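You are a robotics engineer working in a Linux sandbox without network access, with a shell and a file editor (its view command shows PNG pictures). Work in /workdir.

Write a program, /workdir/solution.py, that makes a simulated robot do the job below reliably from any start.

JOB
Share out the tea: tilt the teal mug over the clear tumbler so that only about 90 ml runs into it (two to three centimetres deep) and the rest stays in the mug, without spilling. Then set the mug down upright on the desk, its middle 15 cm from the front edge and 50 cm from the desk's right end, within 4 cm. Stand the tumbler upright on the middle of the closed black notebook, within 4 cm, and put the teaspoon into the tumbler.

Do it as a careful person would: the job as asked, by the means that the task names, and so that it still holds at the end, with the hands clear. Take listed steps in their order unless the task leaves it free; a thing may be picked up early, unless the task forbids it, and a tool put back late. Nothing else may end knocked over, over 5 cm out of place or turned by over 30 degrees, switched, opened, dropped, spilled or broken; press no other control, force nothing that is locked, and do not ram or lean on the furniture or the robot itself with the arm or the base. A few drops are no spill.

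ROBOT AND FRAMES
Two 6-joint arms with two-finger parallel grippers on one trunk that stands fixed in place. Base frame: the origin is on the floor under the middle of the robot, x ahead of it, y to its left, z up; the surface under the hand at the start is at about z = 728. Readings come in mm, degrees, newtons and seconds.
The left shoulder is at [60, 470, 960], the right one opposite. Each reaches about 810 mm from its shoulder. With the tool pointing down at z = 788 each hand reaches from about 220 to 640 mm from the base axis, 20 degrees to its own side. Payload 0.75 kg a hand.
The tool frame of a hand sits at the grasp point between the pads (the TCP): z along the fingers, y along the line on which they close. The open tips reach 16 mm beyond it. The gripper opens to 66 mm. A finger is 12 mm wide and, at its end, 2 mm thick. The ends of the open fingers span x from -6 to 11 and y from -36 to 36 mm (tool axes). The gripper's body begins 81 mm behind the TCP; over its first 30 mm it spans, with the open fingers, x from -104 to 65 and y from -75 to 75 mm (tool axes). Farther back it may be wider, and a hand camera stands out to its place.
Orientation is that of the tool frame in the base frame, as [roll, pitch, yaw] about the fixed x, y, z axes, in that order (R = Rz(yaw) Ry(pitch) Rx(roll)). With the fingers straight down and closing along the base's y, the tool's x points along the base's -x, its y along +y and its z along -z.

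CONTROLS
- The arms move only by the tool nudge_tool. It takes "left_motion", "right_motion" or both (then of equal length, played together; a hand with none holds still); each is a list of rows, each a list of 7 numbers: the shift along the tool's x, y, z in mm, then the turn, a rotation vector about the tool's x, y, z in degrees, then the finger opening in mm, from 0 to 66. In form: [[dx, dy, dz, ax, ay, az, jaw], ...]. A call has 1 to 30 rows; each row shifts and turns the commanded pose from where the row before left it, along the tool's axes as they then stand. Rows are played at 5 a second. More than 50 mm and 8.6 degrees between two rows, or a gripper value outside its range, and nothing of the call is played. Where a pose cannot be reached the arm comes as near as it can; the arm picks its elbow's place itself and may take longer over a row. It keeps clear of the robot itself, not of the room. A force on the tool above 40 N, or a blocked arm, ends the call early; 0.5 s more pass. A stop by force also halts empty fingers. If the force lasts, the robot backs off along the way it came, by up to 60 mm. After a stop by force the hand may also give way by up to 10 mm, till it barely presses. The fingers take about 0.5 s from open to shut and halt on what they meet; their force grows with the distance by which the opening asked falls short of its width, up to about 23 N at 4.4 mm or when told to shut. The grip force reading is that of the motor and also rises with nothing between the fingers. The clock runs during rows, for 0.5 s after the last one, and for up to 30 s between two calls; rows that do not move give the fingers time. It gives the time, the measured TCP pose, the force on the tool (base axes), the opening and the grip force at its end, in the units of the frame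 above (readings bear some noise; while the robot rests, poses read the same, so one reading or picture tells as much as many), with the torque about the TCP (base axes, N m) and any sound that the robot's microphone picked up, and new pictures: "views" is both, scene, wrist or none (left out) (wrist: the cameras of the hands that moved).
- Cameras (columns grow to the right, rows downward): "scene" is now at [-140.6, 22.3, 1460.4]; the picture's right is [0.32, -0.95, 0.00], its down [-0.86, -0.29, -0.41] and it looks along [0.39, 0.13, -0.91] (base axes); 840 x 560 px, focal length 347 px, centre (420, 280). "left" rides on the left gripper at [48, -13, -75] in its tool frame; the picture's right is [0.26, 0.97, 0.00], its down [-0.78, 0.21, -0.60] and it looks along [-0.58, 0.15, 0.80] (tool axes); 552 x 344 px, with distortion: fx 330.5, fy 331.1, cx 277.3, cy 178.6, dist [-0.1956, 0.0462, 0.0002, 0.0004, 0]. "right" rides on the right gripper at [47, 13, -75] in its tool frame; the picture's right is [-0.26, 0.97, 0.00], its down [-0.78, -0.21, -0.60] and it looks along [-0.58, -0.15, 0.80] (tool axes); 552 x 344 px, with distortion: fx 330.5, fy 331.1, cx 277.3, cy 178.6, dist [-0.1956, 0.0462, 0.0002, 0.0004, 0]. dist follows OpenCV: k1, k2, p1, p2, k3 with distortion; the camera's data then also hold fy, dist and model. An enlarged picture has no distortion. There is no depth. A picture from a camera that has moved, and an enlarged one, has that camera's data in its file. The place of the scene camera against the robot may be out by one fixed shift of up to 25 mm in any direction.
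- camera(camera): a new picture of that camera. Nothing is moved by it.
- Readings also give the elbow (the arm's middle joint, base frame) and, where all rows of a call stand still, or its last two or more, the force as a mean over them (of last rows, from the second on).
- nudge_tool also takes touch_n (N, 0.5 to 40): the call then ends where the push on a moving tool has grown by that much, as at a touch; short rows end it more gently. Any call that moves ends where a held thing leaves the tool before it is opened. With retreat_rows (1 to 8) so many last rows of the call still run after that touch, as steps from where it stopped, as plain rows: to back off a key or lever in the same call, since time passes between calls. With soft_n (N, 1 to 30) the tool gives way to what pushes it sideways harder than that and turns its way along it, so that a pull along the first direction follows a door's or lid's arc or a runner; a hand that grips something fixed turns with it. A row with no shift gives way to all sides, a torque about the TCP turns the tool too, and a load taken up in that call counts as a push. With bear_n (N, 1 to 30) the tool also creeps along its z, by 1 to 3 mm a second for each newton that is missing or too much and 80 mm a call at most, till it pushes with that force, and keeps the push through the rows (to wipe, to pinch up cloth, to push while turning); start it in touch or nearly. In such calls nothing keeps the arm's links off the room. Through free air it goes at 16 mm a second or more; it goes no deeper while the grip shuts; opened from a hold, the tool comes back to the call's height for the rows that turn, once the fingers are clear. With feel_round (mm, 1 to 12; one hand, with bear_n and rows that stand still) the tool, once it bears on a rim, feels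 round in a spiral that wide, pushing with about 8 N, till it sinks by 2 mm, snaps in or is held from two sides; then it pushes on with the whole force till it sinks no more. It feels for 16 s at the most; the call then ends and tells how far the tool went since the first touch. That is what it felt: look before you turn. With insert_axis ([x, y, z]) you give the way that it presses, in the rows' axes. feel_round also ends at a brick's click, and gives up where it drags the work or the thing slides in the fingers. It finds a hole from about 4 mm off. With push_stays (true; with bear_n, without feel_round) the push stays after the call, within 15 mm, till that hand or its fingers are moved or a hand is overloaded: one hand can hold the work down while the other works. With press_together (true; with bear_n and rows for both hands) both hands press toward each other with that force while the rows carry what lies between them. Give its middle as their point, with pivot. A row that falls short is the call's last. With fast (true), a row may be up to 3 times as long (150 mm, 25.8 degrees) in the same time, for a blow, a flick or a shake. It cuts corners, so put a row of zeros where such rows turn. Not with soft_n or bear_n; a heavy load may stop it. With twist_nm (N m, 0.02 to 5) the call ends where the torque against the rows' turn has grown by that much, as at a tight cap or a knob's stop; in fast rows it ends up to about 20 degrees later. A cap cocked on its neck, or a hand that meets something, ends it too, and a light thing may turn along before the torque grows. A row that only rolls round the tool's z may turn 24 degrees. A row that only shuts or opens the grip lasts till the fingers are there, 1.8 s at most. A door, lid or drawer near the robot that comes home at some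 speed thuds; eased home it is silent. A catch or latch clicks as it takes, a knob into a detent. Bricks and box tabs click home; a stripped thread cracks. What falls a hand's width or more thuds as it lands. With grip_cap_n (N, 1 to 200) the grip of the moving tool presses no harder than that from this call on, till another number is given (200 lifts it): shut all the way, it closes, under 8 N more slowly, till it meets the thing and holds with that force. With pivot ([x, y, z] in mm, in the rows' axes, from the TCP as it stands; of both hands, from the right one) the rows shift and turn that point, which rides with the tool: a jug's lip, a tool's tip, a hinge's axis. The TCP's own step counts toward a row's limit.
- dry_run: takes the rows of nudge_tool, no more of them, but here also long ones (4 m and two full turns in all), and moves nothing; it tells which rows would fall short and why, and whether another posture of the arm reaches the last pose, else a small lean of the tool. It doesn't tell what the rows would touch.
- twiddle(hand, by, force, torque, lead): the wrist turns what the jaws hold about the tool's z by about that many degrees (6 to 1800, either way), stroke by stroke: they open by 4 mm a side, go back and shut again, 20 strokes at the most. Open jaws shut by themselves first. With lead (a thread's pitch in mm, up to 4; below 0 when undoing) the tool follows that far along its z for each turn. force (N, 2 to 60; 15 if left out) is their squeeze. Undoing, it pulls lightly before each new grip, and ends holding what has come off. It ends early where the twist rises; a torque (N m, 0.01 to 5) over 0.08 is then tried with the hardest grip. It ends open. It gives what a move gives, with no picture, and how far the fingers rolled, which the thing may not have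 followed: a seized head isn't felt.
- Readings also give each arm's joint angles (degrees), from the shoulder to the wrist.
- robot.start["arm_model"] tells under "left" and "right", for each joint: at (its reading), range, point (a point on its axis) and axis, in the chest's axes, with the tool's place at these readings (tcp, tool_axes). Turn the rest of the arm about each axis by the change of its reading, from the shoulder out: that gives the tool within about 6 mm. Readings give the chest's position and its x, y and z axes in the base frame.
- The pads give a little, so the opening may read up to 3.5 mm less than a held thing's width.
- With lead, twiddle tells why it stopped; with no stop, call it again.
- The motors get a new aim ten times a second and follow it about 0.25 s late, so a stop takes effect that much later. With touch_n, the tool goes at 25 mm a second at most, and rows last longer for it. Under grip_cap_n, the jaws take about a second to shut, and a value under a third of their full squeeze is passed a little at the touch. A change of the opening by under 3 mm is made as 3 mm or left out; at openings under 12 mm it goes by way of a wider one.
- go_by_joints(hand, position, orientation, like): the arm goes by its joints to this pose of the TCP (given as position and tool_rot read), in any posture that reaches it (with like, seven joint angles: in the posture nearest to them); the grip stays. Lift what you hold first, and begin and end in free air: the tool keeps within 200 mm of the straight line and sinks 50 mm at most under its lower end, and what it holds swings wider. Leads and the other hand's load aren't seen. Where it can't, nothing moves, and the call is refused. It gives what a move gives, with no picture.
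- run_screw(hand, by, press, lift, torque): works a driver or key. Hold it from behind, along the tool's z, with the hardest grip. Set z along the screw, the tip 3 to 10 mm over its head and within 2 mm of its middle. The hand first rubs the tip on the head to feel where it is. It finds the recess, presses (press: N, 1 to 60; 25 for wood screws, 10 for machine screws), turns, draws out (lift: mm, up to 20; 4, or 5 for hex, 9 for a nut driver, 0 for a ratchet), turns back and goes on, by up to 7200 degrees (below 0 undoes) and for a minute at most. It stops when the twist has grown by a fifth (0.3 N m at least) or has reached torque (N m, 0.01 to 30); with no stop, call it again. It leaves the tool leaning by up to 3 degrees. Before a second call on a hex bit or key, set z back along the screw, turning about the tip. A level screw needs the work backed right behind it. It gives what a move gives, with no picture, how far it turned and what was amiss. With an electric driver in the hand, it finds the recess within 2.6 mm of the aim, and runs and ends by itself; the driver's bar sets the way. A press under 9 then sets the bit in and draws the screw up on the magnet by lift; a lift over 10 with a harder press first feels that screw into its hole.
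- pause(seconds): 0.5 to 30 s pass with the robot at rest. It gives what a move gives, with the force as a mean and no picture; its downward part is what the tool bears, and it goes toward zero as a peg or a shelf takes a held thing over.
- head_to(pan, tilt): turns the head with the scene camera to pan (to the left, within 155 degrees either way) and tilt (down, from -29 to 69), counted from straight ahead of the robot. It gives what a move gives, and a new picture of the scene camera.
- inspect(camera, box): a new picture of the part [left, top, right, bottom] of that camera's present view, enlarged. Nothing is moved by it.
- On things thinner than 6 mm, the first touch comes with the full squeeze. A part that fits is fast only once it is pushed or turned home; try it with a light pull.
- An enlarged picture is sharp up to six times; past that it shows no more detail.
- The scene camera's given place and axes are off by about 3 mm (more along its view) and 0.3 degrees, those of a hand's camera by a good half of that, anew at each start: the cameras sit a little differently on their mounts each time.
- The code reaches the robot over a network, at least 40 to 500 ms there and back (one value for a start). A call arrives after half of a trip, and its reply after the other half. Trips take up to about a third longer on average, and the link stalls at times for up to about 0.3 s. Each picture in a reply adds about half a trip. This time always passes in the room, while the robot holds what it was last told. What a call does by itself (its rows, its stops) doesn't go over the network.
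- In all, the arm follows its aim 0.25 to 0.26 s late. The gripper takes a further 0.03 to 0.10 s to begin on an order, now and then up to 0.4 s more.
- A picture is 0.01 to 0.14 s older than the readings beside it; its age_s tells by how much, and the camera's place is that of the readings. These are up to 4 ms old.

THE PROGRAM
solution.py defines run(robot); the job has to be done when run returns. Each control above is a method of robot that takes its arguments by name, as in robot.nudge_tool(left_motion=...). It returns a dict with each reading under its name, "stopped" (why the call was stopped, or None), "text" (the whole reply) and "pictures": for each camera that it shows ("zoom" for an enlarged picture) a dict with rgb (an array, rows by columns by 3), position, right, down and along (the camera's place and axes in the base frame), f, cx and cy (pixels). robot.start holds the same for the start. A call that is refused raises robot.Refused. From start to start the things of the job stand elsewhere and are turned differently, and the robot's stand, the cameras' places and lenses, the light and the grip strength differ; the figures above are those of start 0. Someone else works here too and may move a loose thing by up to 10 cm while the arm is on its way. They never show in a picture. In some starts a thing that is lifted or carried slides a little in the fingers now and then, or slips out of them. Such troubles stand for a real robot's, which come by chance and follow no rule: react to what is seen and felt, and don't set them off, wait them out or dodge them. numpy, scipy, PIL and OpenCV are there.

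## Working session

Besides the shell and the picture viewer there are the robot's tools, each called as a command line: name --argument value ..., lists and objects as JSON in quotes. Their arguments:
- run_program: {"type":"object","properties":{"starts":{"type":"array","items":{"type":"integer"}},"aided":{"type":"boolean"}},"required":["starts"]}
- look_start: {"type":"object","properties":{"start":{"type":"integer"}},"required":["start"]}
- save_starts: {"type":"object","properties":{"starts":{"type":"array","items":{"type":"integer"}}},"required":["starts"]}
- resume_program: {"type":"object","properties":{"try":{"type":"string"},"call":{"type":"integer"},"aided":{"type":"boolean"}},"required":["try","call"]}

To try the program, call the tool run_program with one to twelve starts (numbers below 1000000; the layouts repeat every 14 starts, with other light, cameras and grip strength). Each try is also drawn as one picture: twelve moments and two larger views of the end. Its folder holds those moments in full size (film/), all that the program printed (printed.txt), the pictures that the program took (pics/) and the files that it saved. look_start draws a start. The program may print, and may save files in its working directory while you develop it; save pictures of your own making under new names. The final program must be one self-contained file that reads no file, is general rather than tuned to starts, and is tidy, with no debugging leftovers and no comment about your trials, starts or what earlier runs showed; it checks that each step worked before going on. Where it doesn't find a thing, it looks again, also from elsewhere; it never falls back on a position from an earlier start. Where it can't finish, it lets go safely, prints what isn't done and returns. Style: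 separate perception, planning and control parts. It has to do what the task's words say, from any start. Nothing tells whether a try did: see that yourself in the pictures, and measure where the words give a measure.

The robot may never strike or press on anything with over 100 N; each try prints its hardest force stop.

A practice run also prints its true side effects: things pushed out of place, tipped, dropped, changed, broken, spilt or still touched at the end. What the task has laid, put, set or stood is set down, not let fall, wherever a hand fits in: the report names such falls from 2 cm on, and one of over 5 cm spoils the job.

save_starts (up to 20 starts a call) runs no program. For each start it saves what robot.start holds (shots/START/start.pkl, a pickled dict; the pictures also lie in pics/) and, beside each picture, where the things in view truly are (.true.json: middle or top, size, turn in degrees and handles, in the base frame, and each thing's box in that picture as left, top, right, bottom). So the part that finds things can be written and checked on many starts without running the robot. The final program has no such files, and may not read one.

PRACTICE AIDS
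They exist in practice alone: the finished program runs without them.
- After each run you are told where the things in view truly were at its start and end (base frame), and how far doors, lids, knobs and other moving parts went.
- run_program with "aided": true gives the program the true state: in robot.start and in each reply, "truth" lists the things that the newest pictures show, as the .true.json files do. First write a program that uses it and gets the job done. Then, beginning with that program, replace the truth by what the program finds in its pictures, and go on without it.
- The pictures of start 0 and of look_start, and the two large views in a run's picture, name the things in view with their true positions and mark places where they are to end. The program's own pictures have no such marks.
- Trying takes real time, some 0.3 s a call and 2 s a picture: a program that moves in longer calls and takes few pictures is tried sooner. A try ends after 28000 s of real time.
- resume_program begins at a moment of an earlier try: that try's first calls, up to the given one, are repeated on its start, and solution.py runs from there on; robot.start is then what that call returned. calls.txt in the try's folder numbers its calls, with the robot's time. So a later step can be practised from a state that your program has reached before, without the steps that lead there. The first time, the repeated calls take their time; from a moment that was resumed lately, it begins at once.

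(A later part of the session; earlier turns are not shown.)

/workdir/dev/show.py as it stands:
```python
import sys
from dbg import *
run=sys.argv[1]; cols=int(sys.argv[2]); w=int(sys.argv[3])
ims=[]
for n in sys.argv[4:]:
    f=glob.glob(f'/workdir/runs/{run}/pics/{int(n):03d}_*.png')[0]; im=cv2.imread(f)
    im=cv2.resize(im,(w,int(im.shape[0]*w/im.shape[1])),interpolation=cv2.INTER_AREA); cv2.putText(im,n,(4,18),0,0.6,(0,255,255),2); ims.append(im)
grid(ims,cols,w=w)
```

View /tmp/a.png

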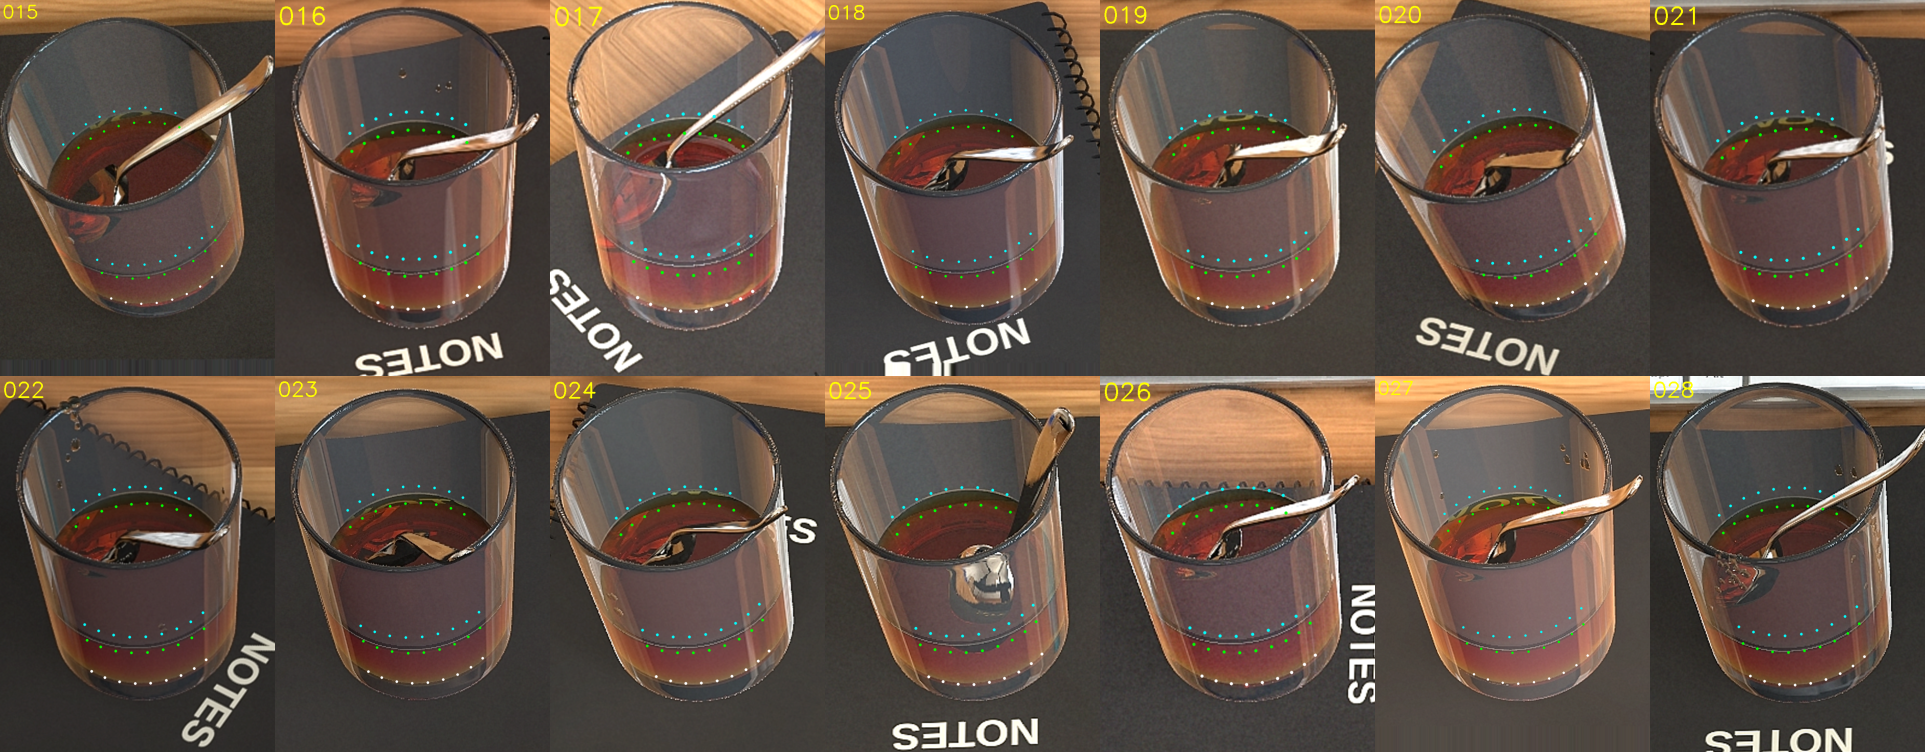

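run_program --starts '[700003,700012,700009,700001,700005,700006,700008,700010,700013,700014]'

```text
start 700003: the program ran to its end; ended at 325 s after 199 calls; force stops 0; side effects: none; picture: runs/054_start700003/film.png
truly, at the start (base frame, mm): mug middle [407.0, -176.0, 775.0], turned 176.0 degrees; tumbler middle [445.0, -37.0, 774.0], turned 7.0 degrees; desk front top [385.0, -100.0, 728.0], turned -90.0 degrees; notebook middle [378.0, 135.0, 734.0], turned 93.0 degrees; teaspoon middle [452.0, 296.0, 735.0], turned -56.0 degrees; memory card middle [546.0, -168.0, 729.0], turned -78.0 degrees; enter key middle [584.0, -110.0, 736.0], slid to -0.0 (shut 0.0, open 2.0)
truly, at the end (base frame, mm): mug middle [415.0, -265.0, 775.0], turned 43.0 degrees; tumbler middle [375.0, 136.0, 787.0], turned 6.0 degrees; desk front top [385.0, -100.0, 728.0], turned -90.0 degrees; notebook middle [378.0, 135.0, 734.0], turned 93.0 degrees; teaspoon middle [367.0, 126.0, 808.0], turned 52.0 degrees; microfibre cloth middle [429.0, 694.0, 731.0], its own corners [[264.0, 864.0, 731.0], [262.0, 540.0, 732.0], [585.0, 532.0, 731.0], [587.0, 855.0, 733.0]], 100% lying open; condenser microphone middle [600.0, -530.0, 738.0], turned 87.0 degrees
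truly, parts that move: enter key slides from 0 (shut) to 2 (open) mm: -0 at the start, -0 to -0 on the way, -0 at the end; right speaker power switch turns from -11 (shut) to 11 (open) degrees: -11 at the start, -11 to -11 on the way, -11 at the end; monitor power button slides from 0 (shut) to 2 (open) mm: -0 at the start, -0 to -0 on the way, -0 at the end; right mouse button slides from 0 (shut) to 1 (open) mm: -0 at the start, -0 to -0 on the way, -0 at the end; scroll wheel turns from 0 (shut) to 360 (open) degrees: 0 at the start, 0 to 0 on the way, 0 at the end; left mouse button slides from 0 (shut) to 1 (open) mm: -0 at the start, -0 to -0 on the way, -0 at the end; input two gain knob turns from 0 (shut) to 270 (open) degrees: 0 at the start, 0 to 0 on the way, 0 at the end; monitor mix knob turns from 0 (shut) to 270 (open) degrees: 135 at the start, 135 to 135 on the way, 135 at the end
The tumbler holds 90 ml.
The job is done.

start 700012: the program ran to its end; ended at 294 s after 149 calls; force stops 0; side effects: none; picture: runs/054_start700012/film.png
truly, at the start (base frame, mm): mug middle [294.0, -145.0, 775.0], turned 61.0 degrees; tumbler middle [379.0, 14.0, 774.0], turned 138.0 degrees; desk front top [335.0, -50.0, 728.0], turned -90.0 degrees; notebook middle [323.0, 187.0, 734.0], turned 74.0 degrees; teaspoon middle [269.0, 402.0, 735.0], turned 129.0 degrees; memory card middle [496.0, -118.0, 729.0], turned -78.0 degrees; enter key middle [534.0, -59.0, 736.0], slid to -0.0 (shut 0.0, open 2.0); keypad point key middle [534.0, -42.0, 736.0], slid to -0.0 (shut 0.0, open 2.0); keypad zero key middle [533.0, -15.0, 736.0], slid to -0.0 (shut 0.0, open 2.0); keypad equals key middle [553.0, -59.0, 738.0], slid to -0.0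 (shut 0.0, open 2.0); keypad three key middle [553.0, -41.0, 738.0], slid to -0.0 (shut 0.0, open 2.0); keypad two key middle [552.0, -24.0, 738.0], slid to -0.0 (shut 0.0, open 2.0); right key middle [533.0, 16.0, 736.0], slid to -0.0 (shut 0.0, open 2.0); keypad one key middle [552.0, -6.0, 738.0], slid to -0.0 (shut 0.0, open 2.0); keypad plus key middle [571.0, -59.0, 739.0], slid to -0.0 (shut 0.0, open 2.0); down key middle [532.0, 34.0, 736.0], slid to -0.0 (shut 0.0, open 2.0)
truly, at the end (base frame, mm): mug middle [355.0, -227.0, 775.0], turned -175.0 degrees; tumbler middle [324.0, 187.0, 787.0], turned 136.0 degrees; desk front top [335.0, -50.0, 728.0], turned -90.0 degrees; notebook middle [323.0, 187.0, 734.0], turned 74.0 degrees; teaspoon middle [311.0, 185.0, 808.0], turned 18.0 degrees; microfibre cloth middle [379.0, 744.0, 731.0], its own corners [[213.0, 914.0, 731.0], [211.0, 590.0, 732.0], [534.0, 582.0, 731.0], [536.0, 905.0, 733.0]], 100% lying open; condenser microphone middle [550.0, -480.0, 738.0], turned 87.0 degrees; headphone volume knob middle [668.0, -440.0, 849.0], turned to 0.0 degrees (shut 0.0, open 270.0); main volume knob middle [673.0, -411.0, 842.0], turned to 45.0 degrees (shut 0.0, open 270.0); headphone plug middle [678.0, -442.0, 822.0], turned -100.0 degrees; ctrl key middle [527.0, 308.0, 736.0], slid to -0.0 (shut 0.0, open 2.0)
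truly, parts that move: enter key slides from 0 (shut) to 2 (open) mm: -0 at the start, -0 to -0 on the way, -0 at the end; keypad point key slides from 0 (shut) to 2 (open) mm: -0 at the start, -0 to -0 on the way, -0 at the end; keypad zero key slides from 0 (shut) to 2 (open) mm: -0 at the start, -0 to -0 on the way, -0 at the end; keypad equals key slides from 0 (shut) to 2 (open) mm: -0 at the start, -0 to -0 on the way, -0 at the end; keypad three key slides from 0 (shut) to 2 (open) mm: -0 at the start, -0 to -0 on the way, -0 at the end; keypad two key slides from 0 (shut) to 2 (open) mm: -0 at the start, -0 to -0 on the way, -0 at the end; right key slides from 0 (shut) to 2 (open) mm: -0 at the start, -0 to -0 on the way, -0 at the end; keypad one key slides from 0 (shut) to 2 (open) mm: -0 at the start, -0 to -0 on the way, -0 at the end
The tumbler holds 86 ml.
The job is done.

start 700009: the program ran to its end; ended at 396 s after 199 calls; force stops 0; side effects: none; picture: runs/054_start700009/film.png
truly, at the start (base frame, mm): mug middle [297.0, -211.0, 775.0], turned 41.0 degrees; tumbler middle [433.0, -158.0, 774.0], turned 177.0 degrees; desk front top [378.0, -95.0, 728.0], turned -135.0 degrees; notebook middle [483.0, 35.0, 734.0], turned 38.0 degrees; teaspoon middle [639.0, 270.0, 735.0], turned 128.0 degrees; right speaker power switch middle [344.0, -603.0, 1109.0], turned to -11.0 degrees (shut -11.0, open 11.0); monitor power button middle [535.0, -415.0, 868.0], slid to -0.0 (shut 0.0, open 2.0); input two release tab middle [453.0, -527.0, 857.0], turned to -0.0 degrees (shut 0.0, open 30.0); input one gain knob middle [471.0, -514.0, 849.0], turned to 0.0 degrees (shut 0.0, open 270.0); input two gain knob middle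 [436.0, -539.0, 849.0], turned to 0.0 degrees (shut 0.0, open 270.0); monitor mix knob middle [420.0, -550.0, 848.0], turned to 135.0 degrees (shut 0.0, open 270.0); memory card middle [444.0, -257.0, 729.0], turned -123.0 degrees; wireless mouse middle [394.0, -448.0, 752.0], turned -149.0 degrees; left mouse button middle [422.0, -465.0, 762.0], slid to -0.0 (shut 0.0, open 1.0); scroll wheel middle [409.0, -473.0, 760.0], turned to 0.0 degrees (shut 0.0, open 360.0); right mouse button middle [396.0, -481.0, 762.0], slid to -0.0 (shut 0.0, open 1.0)
truly, at the end (base frame, mm): mug middle [283.0, -232.0, 775.0], turned 16.0 degrees; tumbler middle [491.0, 33.0, 787.0], turned -175.0 degrees; desk front top [378.0, -95.0, 728.0], turned -135.0 degrees; notebook middle [483.0, 35.0, 734.0], turned 38.0 degrees; teaspoon middle [491.0, 21.0, 808.0], turned 99.0 degrees; right speaker power switch middle [344.0, -603.0, 1109.0], turned to -11.0 degrees (shut -11.0, open 11.0); monitor mix knob middle [420.0, -550.0, 848.0], turned to 135.0 degrees (shut 0.0, open 270.0); input two gain knob middle [436.0, -539.0, 849.0], turned to 0.0 degrees (shut 0.0, open 270.0); main volume knob middle [362.0, -590.0, 842.0], turned to 45.0 degrees (shut 0.0, open 270.0); headphone volume knob middle [338.0, -607.0, 849.0], turned to 0.0 degrees (shut 0.0, open 270.0); input one gain knob middle [471.0, -514.0, 849.0], turned to 0.0 degrees (shut 0.0, open 270.0); headphone plug middle [344.0, -615.0, 822.0], turned -145.0 degrees; monitor power button middle [535.0, -415.0, 868.0], slid to -0.0 (shut 0.0, open 2.0); right mouse button middle [396.0, -481.0, 762.0], slid to -0.0 (shut 0.0, open 1.0); scroll wheel middle [409.0, -473.0, 760.0], turned to 0.0 degrees (shut 0.0,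 open 360.0); left mouse button middle [422.0, -465.0, 762.0], slid to -0.0 (shut 0.0, open 1.0)
truly, parts that move: right speaker power switch turns from -11 (shut) to 11 (open) degrees: -11 at the start, -11 to -11 on the way, -11 at the end; monitor power button slides from 0 (shut) to 2 (open) mm: -0 at the start, -0 to -0 on the way, -0 at the end; input two release tab turns from 0 (shut) to 30 (open) degrees: -0 at the start, -0 to -0 on the way, -0 at the end; input one gain knob turns from 0 (shut) to 270 (open) degrees: 0 at the start, 0 to 0 on the way, 0 at the end; input two gain knob turns from 0 (shut) to 270 (open) degrees: 0 at the start, 0 to 0 on the way, 0 at the end; monitor mix knob turns from 0 (shut) to 270 (open) degrees: 135 at the start, 135 to 135 on the way, 135 at the end; left mouse button slides from 0 (shut) to 1 (open) mm: -0 at the start, -0 to -0 on the way, -0 at the end; scroll wheel turns from 0 (shut) to 360 (open) degrees: 0 at the start, 0 to 0 on the way, 0 at the end
The tumbler holds 89 ml.
The job is done.

start 700001: the program ran to its end; ended at 397 s after 230 calls; force stops 0; side effects: none; picture: runs/054_start700001/film.png
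truly, at the start (base frame, mm): mug middle [431.0, -298.0, 775.0], turned 80.0 degrees; tumbler middle [395.0, -136.0, 774.0], turned 73.0 degrees; desk front top [385.0, -150.0, 728.0], turned -90.0 degrees; notebook middle [344.0, 60.0, 734.0], turned -81.0 degrees; teaspoon middle [392.0, 299.0, 735.0], turned -111.0 degrees; altgr key middle [580.0, 23.0, 736.0], slid to -0.0 (shut 0.0, open 2.0); menu key middle [581.0, 0.0, 736.0], slid to -0.0 (shut 0.0, open 2.0); space bar middle [579.0, 93.0, 736.0], slid to -0.0 (shut 0.0, open 2.0); right ctrl key middle [581.0, -23.0, 736.0], slid to -0.0 (shut 0.0, open 2.0); left key middle [582.0, -49.0, 736.0], slid to -0.0 (shut 0.0, open 2.0); comma key middle [599.0, 49.0, 738.0], slid to -0.0 (shut 0.0, open 2.0); point key middle [599.0, 32.0, 738.0], slid to -0.0 (shut 0.0, open 2.0); m key middle [598.0, 67.0, 738.0], slid to -0.0 (shut 0.0, open 2.0); slash key middle [599.0, 14.0, 738.0], slid to -0.0 (shut 0.0, open 2.0); n key middle [598.0, 85.0, 738.0], slid to -0.0 (shut 0.0, open 2.0); down key middle [582.0, -66.0, 736.0], slid to -0.0 (shut 0.0, open 2.0)
truly, at the end (base frame, mm): mug middle [399.0, -321.0, 775.0], turned -178.0 degrees; tumbler middle [347.0, 59.0, 787.0], turned -50.0 degrees; desk front top [385.0, -150.0, 728.0], turned -90.0 degrees; notebook middle [344.0, 60.0, 734.0], turned -81.0 degrees; teaspoon middle [334.0, 59.0, 808.0], turned -13.0 degrees; microfibre cloth middle [429.0, 644.0, 731.0], its own corners [[264.0, 814.0, 731.0], [261.0, 490.0, 732.0], [585.0, 482.0, 731.0], [587.0, 805.0, 733.0]], 100% lying open
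truly, parts that move: altgr key slides from 0 (shut) to 2 (open) mm: -0 at the start, -0 to -0 on the way, -0 at the end; menu key slides from 0 (shut) to 2 (open) mm: -0 at the start, -0 to -0 on the way, -0 at the end; space bar slides from 0 (shut) to 2 (open) mm: -0 at the start, -0 to -0 on the way, -0 at the end; right ctrl key slides from 0 (shut) to 2 (open) mm: -0 at the start, -0 to -0 on the way, -0 at the end; left key slides from 0 (shut) to 2 (open) mm: -0 at the start, -0 to -0 on the way, -0 at the end; comma key slides from 0 (shut) to 2 (open) mm: -0 at the start, -0 to -0 on the way, -0 at the end; point key slides from 0 (shut) to 2 (open) mm: -0 at the start, -0 to -0 on the way, -0 at the end; m key slides from 0 (shut) to 2 (open) mm: -0 at the start, -0 to -0 on the way, -0 at the end
The tumbler holds 75 ml.
The tumbler holds 88 ml.
The job is done.

start 700005: the program ran to its end; ended at 364 s after 193 calls; force stops 0; side effects: none; picture: runs/054_start700005/film.png
truly, at the start (base frame, mm): mug middle [446.0, -212.0, 775.0], turned 86.0 degrees; tumbler middle [338.0, -93.0, 774.0], turned -162.0 degrees; desk front top [385.0, -100.0, 728.0], turned -90.0 degrees; notebook middle [360.0, 96.0, 734.0], turned -82.0 degrees; teaspoon middle [289.0, 328.0, 735.0], turned -66.0 degrees; memory card middle [546.0, -168.0, 729.0], turned -78.0 degrees; enter key middle [584.0, -109.0, 736.0], slid to -0.0 (shut 0.0, open 2.0); keypad point key middle [584.0, -92.0, 736.0], slid to -0.0 (shut 0.0, open 2.0); keypad zero key middle [583.0, -65.0, 736.0], slid to -0.0 (shut 0.0, open 2.0)
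truly, at the end (base frame, mm): mug middle [391.0, -274.0, 775.0], turned -162.0 degrees; tumbler middle [370.0, 97.0, 787.0], turned -153.0 degrees; desk front top [385.0, -100.0, 728.0], turned -90.0 degrees; notebook middle [360.0, 96.0, 734.0], turned -82.0 degrees; teaspoon middle [371.0, 80.0, 809.0], turned 62.0 degrees; microfibre cloth middle [429.0, 694.0, 731.0], its own corners [[263.0, 864.0, 731.0], [261.0, 540.0, 732.0], [584.0, 532.0, 731.0], [586.0, 855.0, 733.0]], 100% lying open
truly, parts that move: enter key slides from 0 (shut) to 2 (open) mm: -0 at the start, -0 to -0 on the way, -0 at the end; keypad point key slides from 0 (shut) to 2 (open) mm: -0 at the start, -0 to -0 on the way, -0 at the end; keypad zero key slides from 0 (shut) to 2 (open) mm: -0 at the start, -0 to -0 on the way, -0 at the end; right speaker power switch turns from -11 (shut) to 11 (open) degrees: -11 at the start, -11 to -11 on the way, -11 at the end; right mouse button slides from 0 (shut) to 1 (open) mm: -0 at the start, -0 to -0 on the way, -0 at the end; monitor power button slides from 0 (shut) to 2 (open) mm: -0 at the start, -0 to -0 on the way, -0 at the end; scroll wheel turns from 0 (shut) to 360 (open) degrees: 0 at the start, 0 to 0 on the way, 0 at the end; left mouse button slides from 0 (shut) to 1 (open) mm: -0 at the start, -0 to -0 on the way, -0 at the end
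The tumbler holds 86 ml.
The job is done.

start 700006: the program ran to its end; ended at 302 s after 155 calls; force stops 0; side effects: none; picture: runs/054_start700006/film.png
truly, at the start (base frame, mm): mug middle [345.0, -184.0, 775.0], turned 23.0 degrees; tumbler middle [331.0, -39.0, 774.0], turned 104.0 degrees; desk front top [335.0, -150.0, 728.0], turned -90.0 degrees; notebook middle [392.0, 122.0, 734.0], turned 92.0 degrees; teaspoon middle [297.0, 301.0, 735.0], turned -107.0 degrees; space bar middle [529.0, 93.0, 736.0], slid to -0.0 (shut 0.0, open 2.0); altgr key middle [530.0, 23.0, 736.0], slid to -0.0 (shut 0.0, open 2.0); alt key middle [528.0, 163.0, 736.0], slid to -0.0 (shut 0.0, open 2.0); n key middle [548.0, 85.0, 738.0], slid to -0.0 (shut 0.0, open 2.0); b key middle [547.0, 102.0, 738.0], slid to -0.0 (shut 0.0, open 2.0); m key middle [548.0, 67.0, 738.0], slid to -0.0 (shut 0.0, open 2.0); menu key middle [531.0, 0.0, 736.0], slid to -0.0 (shut 0.0, open 2.0); v key middle [547.0, 120.0, 738.0], slid to -0.0 (shut 0.0, open 2.0); comma key middle [549.0, 49.0, 738.0], slid to -0.0 (shut 0.0, open 2.0); c key middle [547.0, 137.0, 738.0], slid to -0.0 (shut 0.0, open 2.0); point key middle [549.0, 32.0, 738.0], slid to -0.0 (shut 0.0, open 2.0)
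truly, at the end (base frame, mm): mug middle [343.0, -318.0, 775.0], turned -161.0 degrees; tumbler middle [399.0, 119.0, 787.0], turned 125.0 degrees; desk front top [335.0, -150.0, 728.0], turned -90.0 degrees; notebook middle [392.0, 122.0, 734.0], turned 92.0 degrees; teaspoon middle [394.0, 107.0, 808.0], turned 61.0 degrees; microfibre cloth middle [379.0, 644.0, 731.0], its own corners [[214.0, 814.0, 731.0], [211.0, 490.0, 732.0], [535.0, 482.0, 731.0], [537.0, 805.0, 733.0]], 100% lying open; wireless mouse middle [595.0, -388.0, 752.0], turned -104.0 degrees; condenser microphone middle [550.0, -580.0, 738.0], turned 87.0 degrees; memory card middle [496.0, -218.0, 729.0], turned -78.0 degrees; mouse pad middle [580.0, -396.0, 729.0], turned -98.0 degrees; right mouse button middle [619.0, -410.0, 762.0], slid to -0.0 (shut 0.0, open 1.0); headphone volume knob middle [668.0, -540.0, 849.0], turned to 0.0 degrees (shut 0.0, open 270.0); floppy disk middle [595.0, 555.0, 730.0], turned -84.0 degrees; main volume knob middle [673.0, -511.0, 842.0], turned to 45.0 degrees (shut 0.0, open 270.0); monitor mix knob middle [686.0, -442.0, 848.0], turned to 135.0 degrees (shut 0.0, open 270.0); left mouse button middle [627.0, -380.0, 762.0], slid to -0.0 (shut 0.0, open 1.0)
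truly, parts that move: space bar slides from 0 (shut) to 2 (open) mm: -0 at the start, -0 to -0 on the way, -0 at the end; altgr key slides from 0 (shut) to 2 (open) mm: -0 at the start, -0 to -0 on the way, -0 at the end; alt key slides from 0 (shut) to 2 (open) mm: -0 at the start, -0 to -0 on the way, -0 at the end; n key slides from 0 (shut) to 2 (open) mm: -0 at the start, -0 to -0 on the way, -0 at the end; b key slides from 0 (shut) to 2 (open) mm: -0 at the start, -0 to -0 on the way, -0 at the end; m key slides from 0 (shut) to 2 (open) mm: -0 at the start, -0 to -0 on the way, -0 at the end; menu key slides from 0 (shut) to 2 (open) mm: -0 at the start, -0 to -0 on the way, -0 at the end; v key slides from 0 (shut) to 2 (open) mm: -0 at the start, -0 to -0 on the way, -0 at the end
The tumbler holds 80 ml.
The job is done.

start 700008: the program ran to its end; ended at 425 s after 251 calls; force stops 0; side effects: none; picture: runs/054_start700008/film.png
truly, at the start (base frame, mm): mug middle [450.0, -170.0, 775.0], turned -28.0 degrees; tumbler middle [310.0, -145.0, 774.0], turned 45.0 degrees; desk front top [385.0, -150.0, 728.0], turned -90.0 degrees; notebook middle [423.0, 63.0, 734.0], turned 102.0 degrees; teaspoon middle [438.0, 366.0, 735.0], turned 68.0 degrees; space bar middle [579.0, 93.0, 736.0], slid to -0.0 (shut 0.0, open 2.0); altgr key middle [580.0, 23.0, 736.0], slid to -0.0 (shut 0.0, open 2.0)
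truly, at the end (base frame, mm): mug middle [392.0, -321.0, 775.0], turned -174.0 degrees; tumbler middle [430.0, 63.0, 787.0], turned -50.0 degrees; desk front top [385.0, -150.0, 728.0], turned -90.0 degrees; notebook middle [423.0, 63.0, 734.0], turned 102.0 degrees; teaspoon middle [426.0, 50.0, 808.0], turned 79.0 degrees; microfibre cloth middle [429.0, 644.0, 731.0], its own corners [[264.0, 814.0, 731.0], [261.0, 490.0, 732.0], [585.0, 482.0, 731.0], [587.0, 805.0, 733.0]], 100% lying open
truly, parts that move: space bar slides from 0 (shut) to 2 (open) mm: -0 at the start, -0 to -0 on the way, -0 at the end; altgr key slides from 0 (shut) to 2 (open) mm: -0 at the start, -0 to -0 on the way, -0 at the end; right speaker power switch turns from -11 (shut) to 11 (open) degrees: -11 at the start, -11 to -11 on the way, -11 at the end; monitor power button slides from 0 (shut) to 2 (open) mm: -0 at the start, -0 to -0 on the way, -0 at the end; enter key slides from 0 (shut) to 2 (open) mm: -0 at the start, -0 to -0 on the way, -0 at the end; keypad point key slides from 0 (shut) to 2 (open) mm: -0 at the start, -0 to -0 on the way, -0 at the end; keypad equals key slides from 0 (shut) to 2 (open) mm: -0 at the start, -0 to -0 on the way, -0 at the end; keypad three key slides from 0 (shut) to 2 (open) mm: -0 at the start, -0 to -0 on the way, -0 at the end
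The tumbler holds 80 ml.
While putting the teaspoon into the tumbler: the left arm was stopped in row 11 (left hand): the held thing left the tool.
While putting the teaspoon into the tumbler: the left arm was stopped in row 10 (left hand): the held thing left the tool.
The job is done.

start 700010: the program ran to its end; ended at 236 s after 145 calls; force stops 0; side effects: none; picture: runs/054_start700010/film.png
truly, at the start (base frame, mm): mug middle [359.0, -246.0, 775.0], turned 139.0 degrees; tumbler middle [323.0, -74.0, 774.0], turned -174.0 degrees; notebook middle [357.0, 96.0, 734.0], turned 108.0 degrees; teaspoon middle [411.0, 294.0, 735.0], turned -72.0 degrees; altgr key middle [530.0, 73.0, 736.0], slid to -0.0 (shut 0.0, open 2.0); menu key middle [531.0, 50.0, 736.0], slid to -0.0 (shut 0.0, open 2.0); right ctrl key middle [531.0, 27.0, 736.0], slid to -0.0 (shut 0.0, open 2.0); left key middle [532.0, 1.0, 736.0], slid to -0.0 (shut 0.0, open 2.0); space bar middle [529.0, 143.0, 736.0], slid to -0.0 (shut 0.0, open 2.0); slash key middle [549.0, 64.0, 738.0], slid to -0.0 (shut 0.0, open 2.0); point key middle [549.0, 82.0, 738.0], slid to -0.0 (shut 0.0, open 2.0); comma key middle [549.0, 99.0, 738.0], slid to -0.0 (shut 0.0, open 2.0); right shift key middle [550.0, 36.0, 738.0], slid to -0.0 (shut 0.0, open 2.0); m key middle [548.0, 117.0, 738.0], slid to -0.0 (shut 0.0, open 2.0); n key middle [548.0, 135.0, 738.0], slid to -0.0 (shut 0.0, open 2.0); b key middle [547.0, 152.0, 738.0], slid to -0.0 (shut 0.0, open 2.0)
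truly, at the end (base frame, mm): mug middle [355.0, -280.0, 775.0], turned -154.0 degrees; tumbler middle [352.0, 87.0, 787.0], turned -175.0 degrees; desk front top [335.0, -100.0, 728.0], turned -90.0 degrees; notebook middle [357.0, 96.0, 734.0], turned 108.0 degrees; teaspoon middle [344.0, 77.0, 808.0], turned 56.0 degrees; microfibre cloth middle [379.0, 694.0, 731.0], its own corners [[214.0, 864.0, 731.0], [212.0, 540.0, 732.0], [535.0, 532.0, 731.0], [537.0, 855.0, 733.0]], 100% lying open; condenser microphone middle [550.0, -530.0, 738.0], turned 87.0 degrees; headphone volume knob middle [668.0, -490.0, 849.0], turned to 0.0 degrees (shut 0.0, open 270.0); wireless mouse middle [595.0, -338.0, 752.0], turned -104.0 degrees; main volume knob middle [673.0, -461.0, 842.0], turned to 45.0 degrees (shut 0.0, open 270.0); mouse pad middle [580.0, -346.0, 729.0], turned -98.0 degrees; right mouse button middle [619.0, -360.0, 762.0], slid to -0.0 (shut 0.0, open 1.0); headphone plug middle [678.0, -492.0, 822.0], turned -100.0 degrees; monitor mix knob middle [686.0, -392.0, 848.0], turned to 135.0 degrees (shut 0.0, open 270.0)
truly, parts that move: altgr key slides from 0 (shut) to 2 (open) mm: -0 at the start, -0 to -0 on the way, -0 at the end; menu key slides from 0 (shut) to 2 (open) mm: -0 at the start, -0 to -0 on the way, -0 at the end; right ctrl key slides from 0 (shut) to 2 (open) mm: -0 at the start, -0 to -0 on the way, -0 at the end; left key slides from 0 (shut) to 2 (open) mm: -0 at the start, -0 to -0 on the way, -0 at the end; space bar slides from 0 (shut) to 2 (open) mm: -0 at the start, -0 to -0 on the way, -0 at the end; slash key slides from 0 (shut) to 2 (open) mm: -0 at the start, -0 to -0 on the way, -0 at the end; point key slides from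 0 (shut) to 2 (open) mm: -0 at the start, -0 to -0 on the way, -0 at the end; comma key slides from 0 (shut) to 2 (open) mm: -0 at the start, -0 to -0 on the way, -0 at the end
The tumbler holds 92 ml.
The job is done.

start 700013: the program ran to its end; ended at 281 s after 149 calls; force stops 0; side effects: none; picture: runs/054_start700013/film.png
truly, at the start (base frame, mm): mug middle [348.0, -197.0, 775.0], turned -139.0 degrees; tumbler middle [315.0, -60.0, 774.0], turned -8.0 degrees; desk front top [335.0, -100.0, 728.0], turned -90.0 degrees; notebook middle [391.0, 122.0, 734.0], turned -92.0 degrees; teaspoon middle [343.0, 312.0, 735.0], turned -136.0 degrees; monitor power button middle [671.0, -215.0, 868.0], slid to -0.0 (shut 0.0, open 2.0); memory card middle [496.0, -168.0, 729.0], turned -78.0 degrees; keypad point key middle [534.0, -92.0, 736.0], slid to -0.0 (shut 0.0, open 2.0); keypad equals key middle [553.0, -109.0, 738.0], slid to -0.0 (shut 0.0, open 2.0); usb stick middle [579.0, -172.0, 732.0], turned -105.0 degrees; keypad three key middle [552.0, -92.0, 738.0], slid to -0.0 (shut 0.0, open 2.0); keypad plus key middle [571.0, -109.0, 739.0], slid to -0.0 (shut 0.0, open 2.0); input one release tab middle [701.0, -310.0, 857.0], turned to -0.0 degrees (shut 0.0, open 30.0); wireless mouse middle [595.0, -338.0, 752.0], turned -104.0 degrees; keypad zero key middle [533.0, -66.0, 736.0], slid to -0.0 (shut 0.0, open 2.0); input one gain knob middle [696.0, -331.0, 849.0], turned to 0.0 degrees (shut 0.0, open 270.0)
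truly, at the end (base frame, mm): mug middle [365.0, -282.0, 775.0], turned -18.0 degrees; tumbler middle [389.0, 116.0, 787.0], turned -10.0 degrees; desk front top [335.0, -100.0, 728.0], turned -90.0 degrees; notebook middle [391.0, 122.0, 734.0], turned -92.0 degrees; teaspoon middle [379.0, 108.0, 808.0], turned 45.0 degrees; microfibre cloth middle [379.0, 694.0, 731.0], its own corners [[214.0, 864.0, 731.0], [212.0, 540.0, 732.0], [535.0, 532.0, 731.0], [537.0, 855.0, 733.0]], 100% lying open; condenser microphone middle [550.0, -530.0, 738.0], turned 87.0 degrees; headphone volume knob middle [668.0, -490.0, 849.0], turned to 0.0 degrees (shut 0.0, open 270.0); wireless mouse middle [595.0, -338.0, 752.0], turned -104.0 degrees; main volume knob middle [673.0, -461.0, 842.0], turned to 45.0 degrees (shut 0.0, open 270.0); mouse pad middle [580.0, -346.0, 729.0], turned -98.0 degrees; right mouse button middle [619.0, -360.0, 762.0], slid to -0.0 (shut 0.0, open 1.0); headphone plug middle [678.0, -492.0, 822.0], turned -100.0 degrees; monitor mix knob middle [686.0, -392.0, 848.0], turned to 135.0 degrees (shut 0.0, open 270.0)
truly, parts that move: monitor power button slides from 0 (shut) to 2 (open) mm: -0 at the start, -0 to -0 on the way, -0 at the end; keypad point key slides from 0 (shut) to 2 (open) mm: -0 at the start, -0 to -0 on the way, -0 at the end; keypad equals key slides from 0 (shut) to 2 (open) mm: -0 at the start, -0 to -0 on the way, -0 at the end; keypad three key slides from 0 (shut) to 2 (open) mm: -0 at the start, -0 to -0 on the way, -0 at the end; keypad plus key slides from 0 (shut) to 2 (open) mm: -0 at the start, -0 to -0 on the way, -0 at the end; input one release tab turns from 0 (shut) to 30 (open) degrees: -0 at the start,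 -0 to -0 on the way, -0 at the end; keypad zero key slides from 0 (shut) to 2 (open) mm: -0 at the start, -0 to -0 on the way, -0 at the end; input one gain knob turns from 0 (shut) to 270 (open) degrees: 0 at the start, 0 to 0 on the way, 0 at the end
The tumbler holds 91 ml.
The job is done.

start 700014: the program ran to its end; ended at 371 s after 200 calls; force stops 0; side effects: none; picture: runs/054_start700014/film.png
truly, at the start (base frame, mm): mug middle [378.0, -285.0, 775.0], turned -93.0 degrees; tumbler middle [289.0, -140.0, 774.0], turned -37.0 degrees; desk front top [335.0, -100.0, 728.0], turned -90.0 degrees; notebook middle [371.0, 76.0, 734.0], turned 149.0 degrees; teaspoon middle [320.0, 323.0, 735.0], turned -180.0 degrees; altgr key middle [530.0, 74.0, 736.0], slid to -0.0 (shut 0.0, open 2.0); menu key middle [531.0, 50.0, 736.0], slid to -0.0 (shut 0.0, open 2.0); space bar middle [529.0, 143.0, 736.0], slid to -0.0 (shut 0.0, open 2.0); right ctrl key middle [531.0, 27.0, 736.0], slid to -0.0 (shut 0.0, open 2.0); comma key middle [549.0, 100.0, 738.0], slid to -0.0 (shut 0.0, open 2.0); point key middle [549.0, 82.0, 738.0], slid to -0.0 (shut 0.0, open 2.0); m key middle [548.0, 117.0, 738.0], slid to -0.0 (shut 0.0, open 2.0); slash key middle [549.0, 64.0, 738.0], slid to -0.0 (shut 0.0, open 2.0); left key middle [532.0, 1.0, 736.0], slid to -0.0 (shut 0.0, open 2.0); n key middle [548.0, 135.0, 738.0], slid to -0.0 (shut 0.0, open 2.0); right shift key middle [550.0, 36.0, 738.0], slid to -0.0 (shut 0.0, open 2.0)
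truly, at the end (base frame, mm): mug middle [355.0, -270.0, 775.0], turned 13.0 degrees; tumbler middle [367.0, 79.0, 787.0], turned -178.0 degrees; desk front top [335.0, -100.0, 728.0], turned -90.0 degrees; notebook middle [371.0, 76.0, 734.0], turned 149.0 degrees; teaspoon middle [358.0, 69.0, 808.0], turned 58.0 degrees; microfibre cloth middle [379.0, 694.0, 731.0], its own corners [[213.0, 864.0, 731.0], [211.0, 540.0, 732.0], [534.0, 532.0, 731.0], [536.0, 855.0, 733.0]], 100% lying open; condenser microphone middle [550.0, -530.0, 738.0], turned 87.0 degrees; headphone volume knob middle [668.0, -490.0, 849.0], turned to 0.0 degrees (shut 0.0, open 270.0); wireless mouse middle [595.0, -338.0, 752.0], turned -104.0 degrees; main volume knob middle [673.0, -461.0, 842.0], turned to 45.0 degrees (shut 0.0, open 270.0); mouse pad middle [580.0, -346.0, 729.0], turned -98.0 degrees; right mouse button middle [620.0, -360.0, 762.0], slid to -0.0 (shut 0.0, open 1.0); headphone plug middle [678.0, -492.0, 822.0], turned -100.0 degrees; monitor mix knob middle [686.0, -392.0, 848.0], turned to 135.0 degrees (shut 0.0, open 270.0)
truly, parts that move: altgr key slides from 0 (shut) to 2 (open) mm: -0 at the start, -0 to -0 on the way, -0 at the end; menu key slides from 0 (shut) to 2 (open) mm: -0 at the start, -0 to -0 on the way, -0 at the end; space bar slides from 0 (shut) to 2 (open) mm: -0 at the start, -0 to -0 on the way, -0 at the end; right ctrl key slides from 0 (shut) to 2 (open) mm: -0 at the start, -0 to -0 on the way, -0 at the end; comma key slides from 0 (shut) to 2 (open) mm: -0 at the start, -0 to -0 on the way, -0 at the end; point key slides from 0 (shut) to 2 (open) mm: -0 at the start, -0 to -0 on the way, -0 at the end; m key slides from 0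 (shut) to 2 (open) mm: -0 at the start, -0 to -0 on the way, -0 at the end; slash key slides from 0 (shut) to 2 (open) mm: -0 at the start, -0 to -0 on the way, -0 at the end
The tumbler holds 91 ml.
The job is done.
```

```bash
cd /workdir/dev; python t60.py 054; cp /tmp/a.png /tmp/b.png; ls ../runs/054_start700008/pics/*.png | tail -32 | xargs -n1 basename | tr '\n' ' '
```

```text
158_zoom.png 198_zoom.png 199_zoom.png 200_zoom.png 201_zoom.png 202_zoom.png 203_zoom.png 206_left.png 208_left.png 225_zoom.png 226_zoom.png 227_zoom.png 228_zoom.png 229_zoom.png 230_zoom.png 233_left.png 235_left.png 252_zoom.png 253_zoom.png 254_zoom.png 255_zoom.png 258_left.png 260_zoom.png 262_left.png 265_left.png 280_zoom.png 281_zoom.png 286_zoom.png 287_zoom.png 288_zoom.png 289_zoom.png 290_zoom.png 
```

View /tmp/b.png

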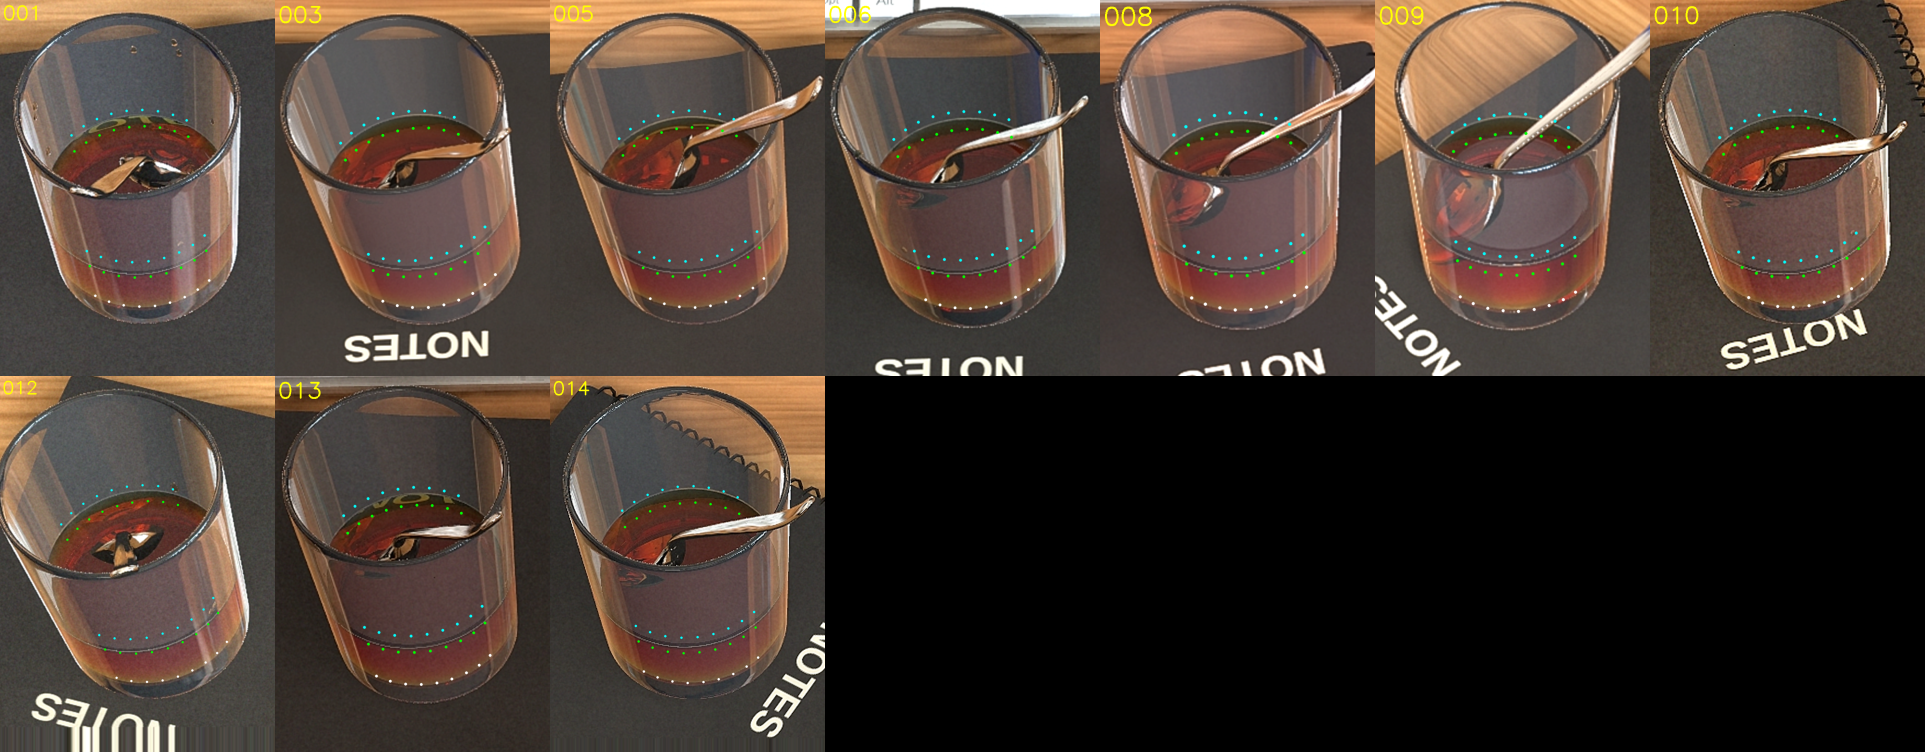

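```bash
cd /workdir/dev; python show.py 054_start700008 3 560 202 208 229 235 255 265; cmp ../solution.py ../runs/054_start700008/solution.py && cmp ../solution.py ../runs/052_start50015/solution.py && echo identical; grep -n "open(\|imwrite\|pickle\|truth\|import " ../solution.py; cat ../runs/05[234]_*/printed.txt | sort | uniq -c | sort -rn | head -30
```

```text
identical
6:from collections import Counter, namedtuple
7:from contextlib import suppress
8:from functools import cached_property
9:from itertools import product
11:import cv2
12:import numpy as np
13:from scipy.spatial import KDTree
14:from scipy.spatial.transform import Rotation
     24 The job is done.
      3 The tumbler holds 91 ml.
      3 The tumbler holds 86 ml.
      3 The tumbler holds 80 ml.
      2 While sharing the tea: the rim has slid too far in the fingers.
      2 The tumbler holds 94 ml.
      2 The tumbler holds 92 ml.
      2 The tumbler holds 87 ml.
      1 While putting the teaspoon into the tumbler: the left arm was stopped in row 7 (left hand): the held thing left the tool.
      1 While putting the teaspoon into the tumbler: the left arm was stopped in row 11 (left hand): the held thing left the tool.
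      1 While putting the teaspoon into the tumbler: the left arm was stopped in row 10 (left hand): the held thing left the tool.
      1 The tumbler holds 95 ml.
      1 The tumbler holds 93 ml.
      1 The tumbler holds 90 ml.
      1 The tumbler holds 89 ml.
      1 The tumbler holds 88 ml.
      1 The tumbler holds 85 ml.
      1 The tumbler holds 84 ml.
      1 The tumbler holds 82 ml.
      1 The tumbler holds 81 ml.
      1 The tumbler holds 75 ml.
      1 The tumbler holds 64 ml.
      1 The tumbler holds 54 ml.
```

View /tmp/a.png

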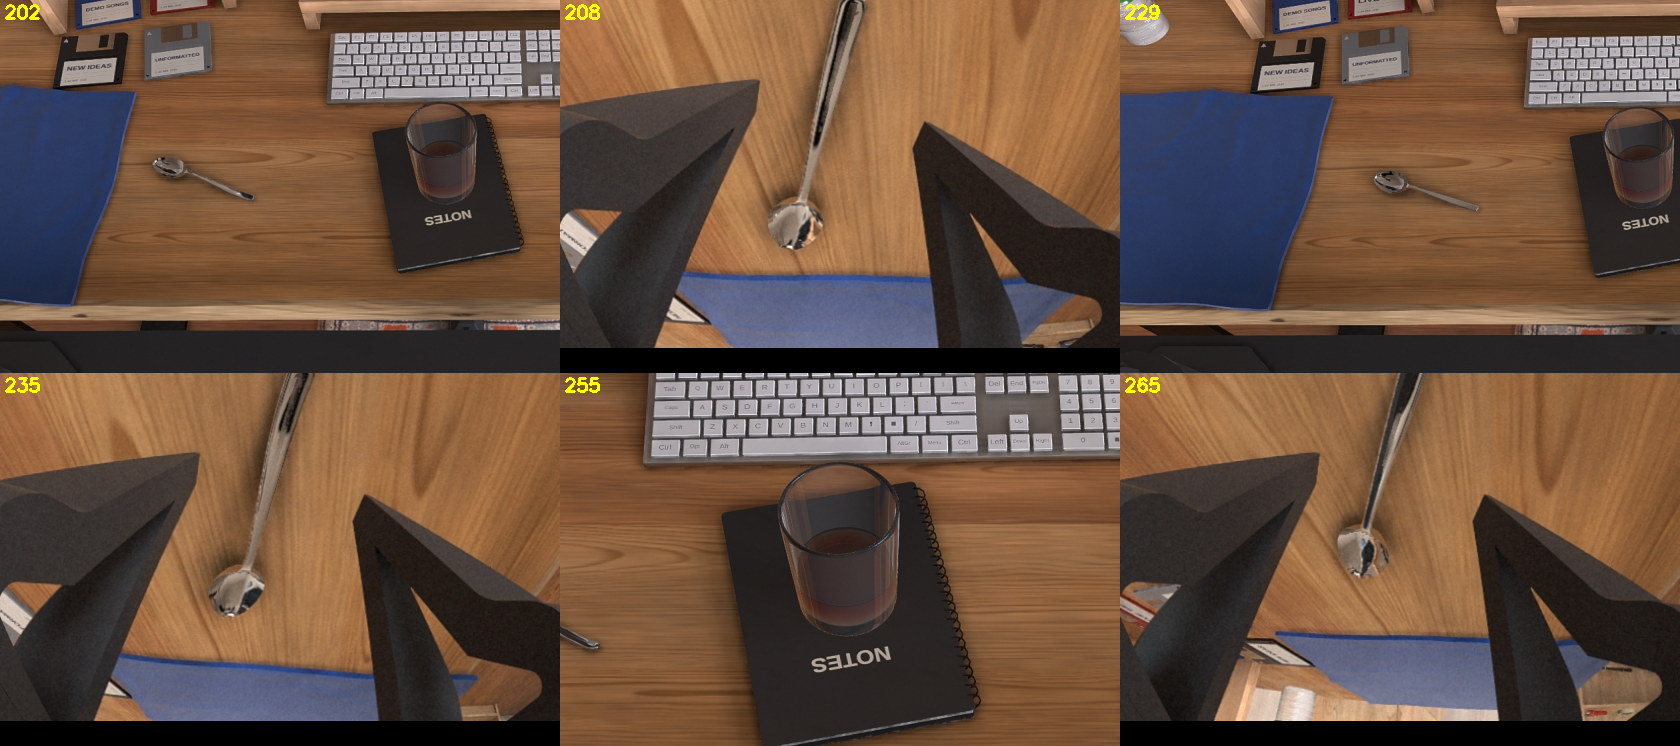

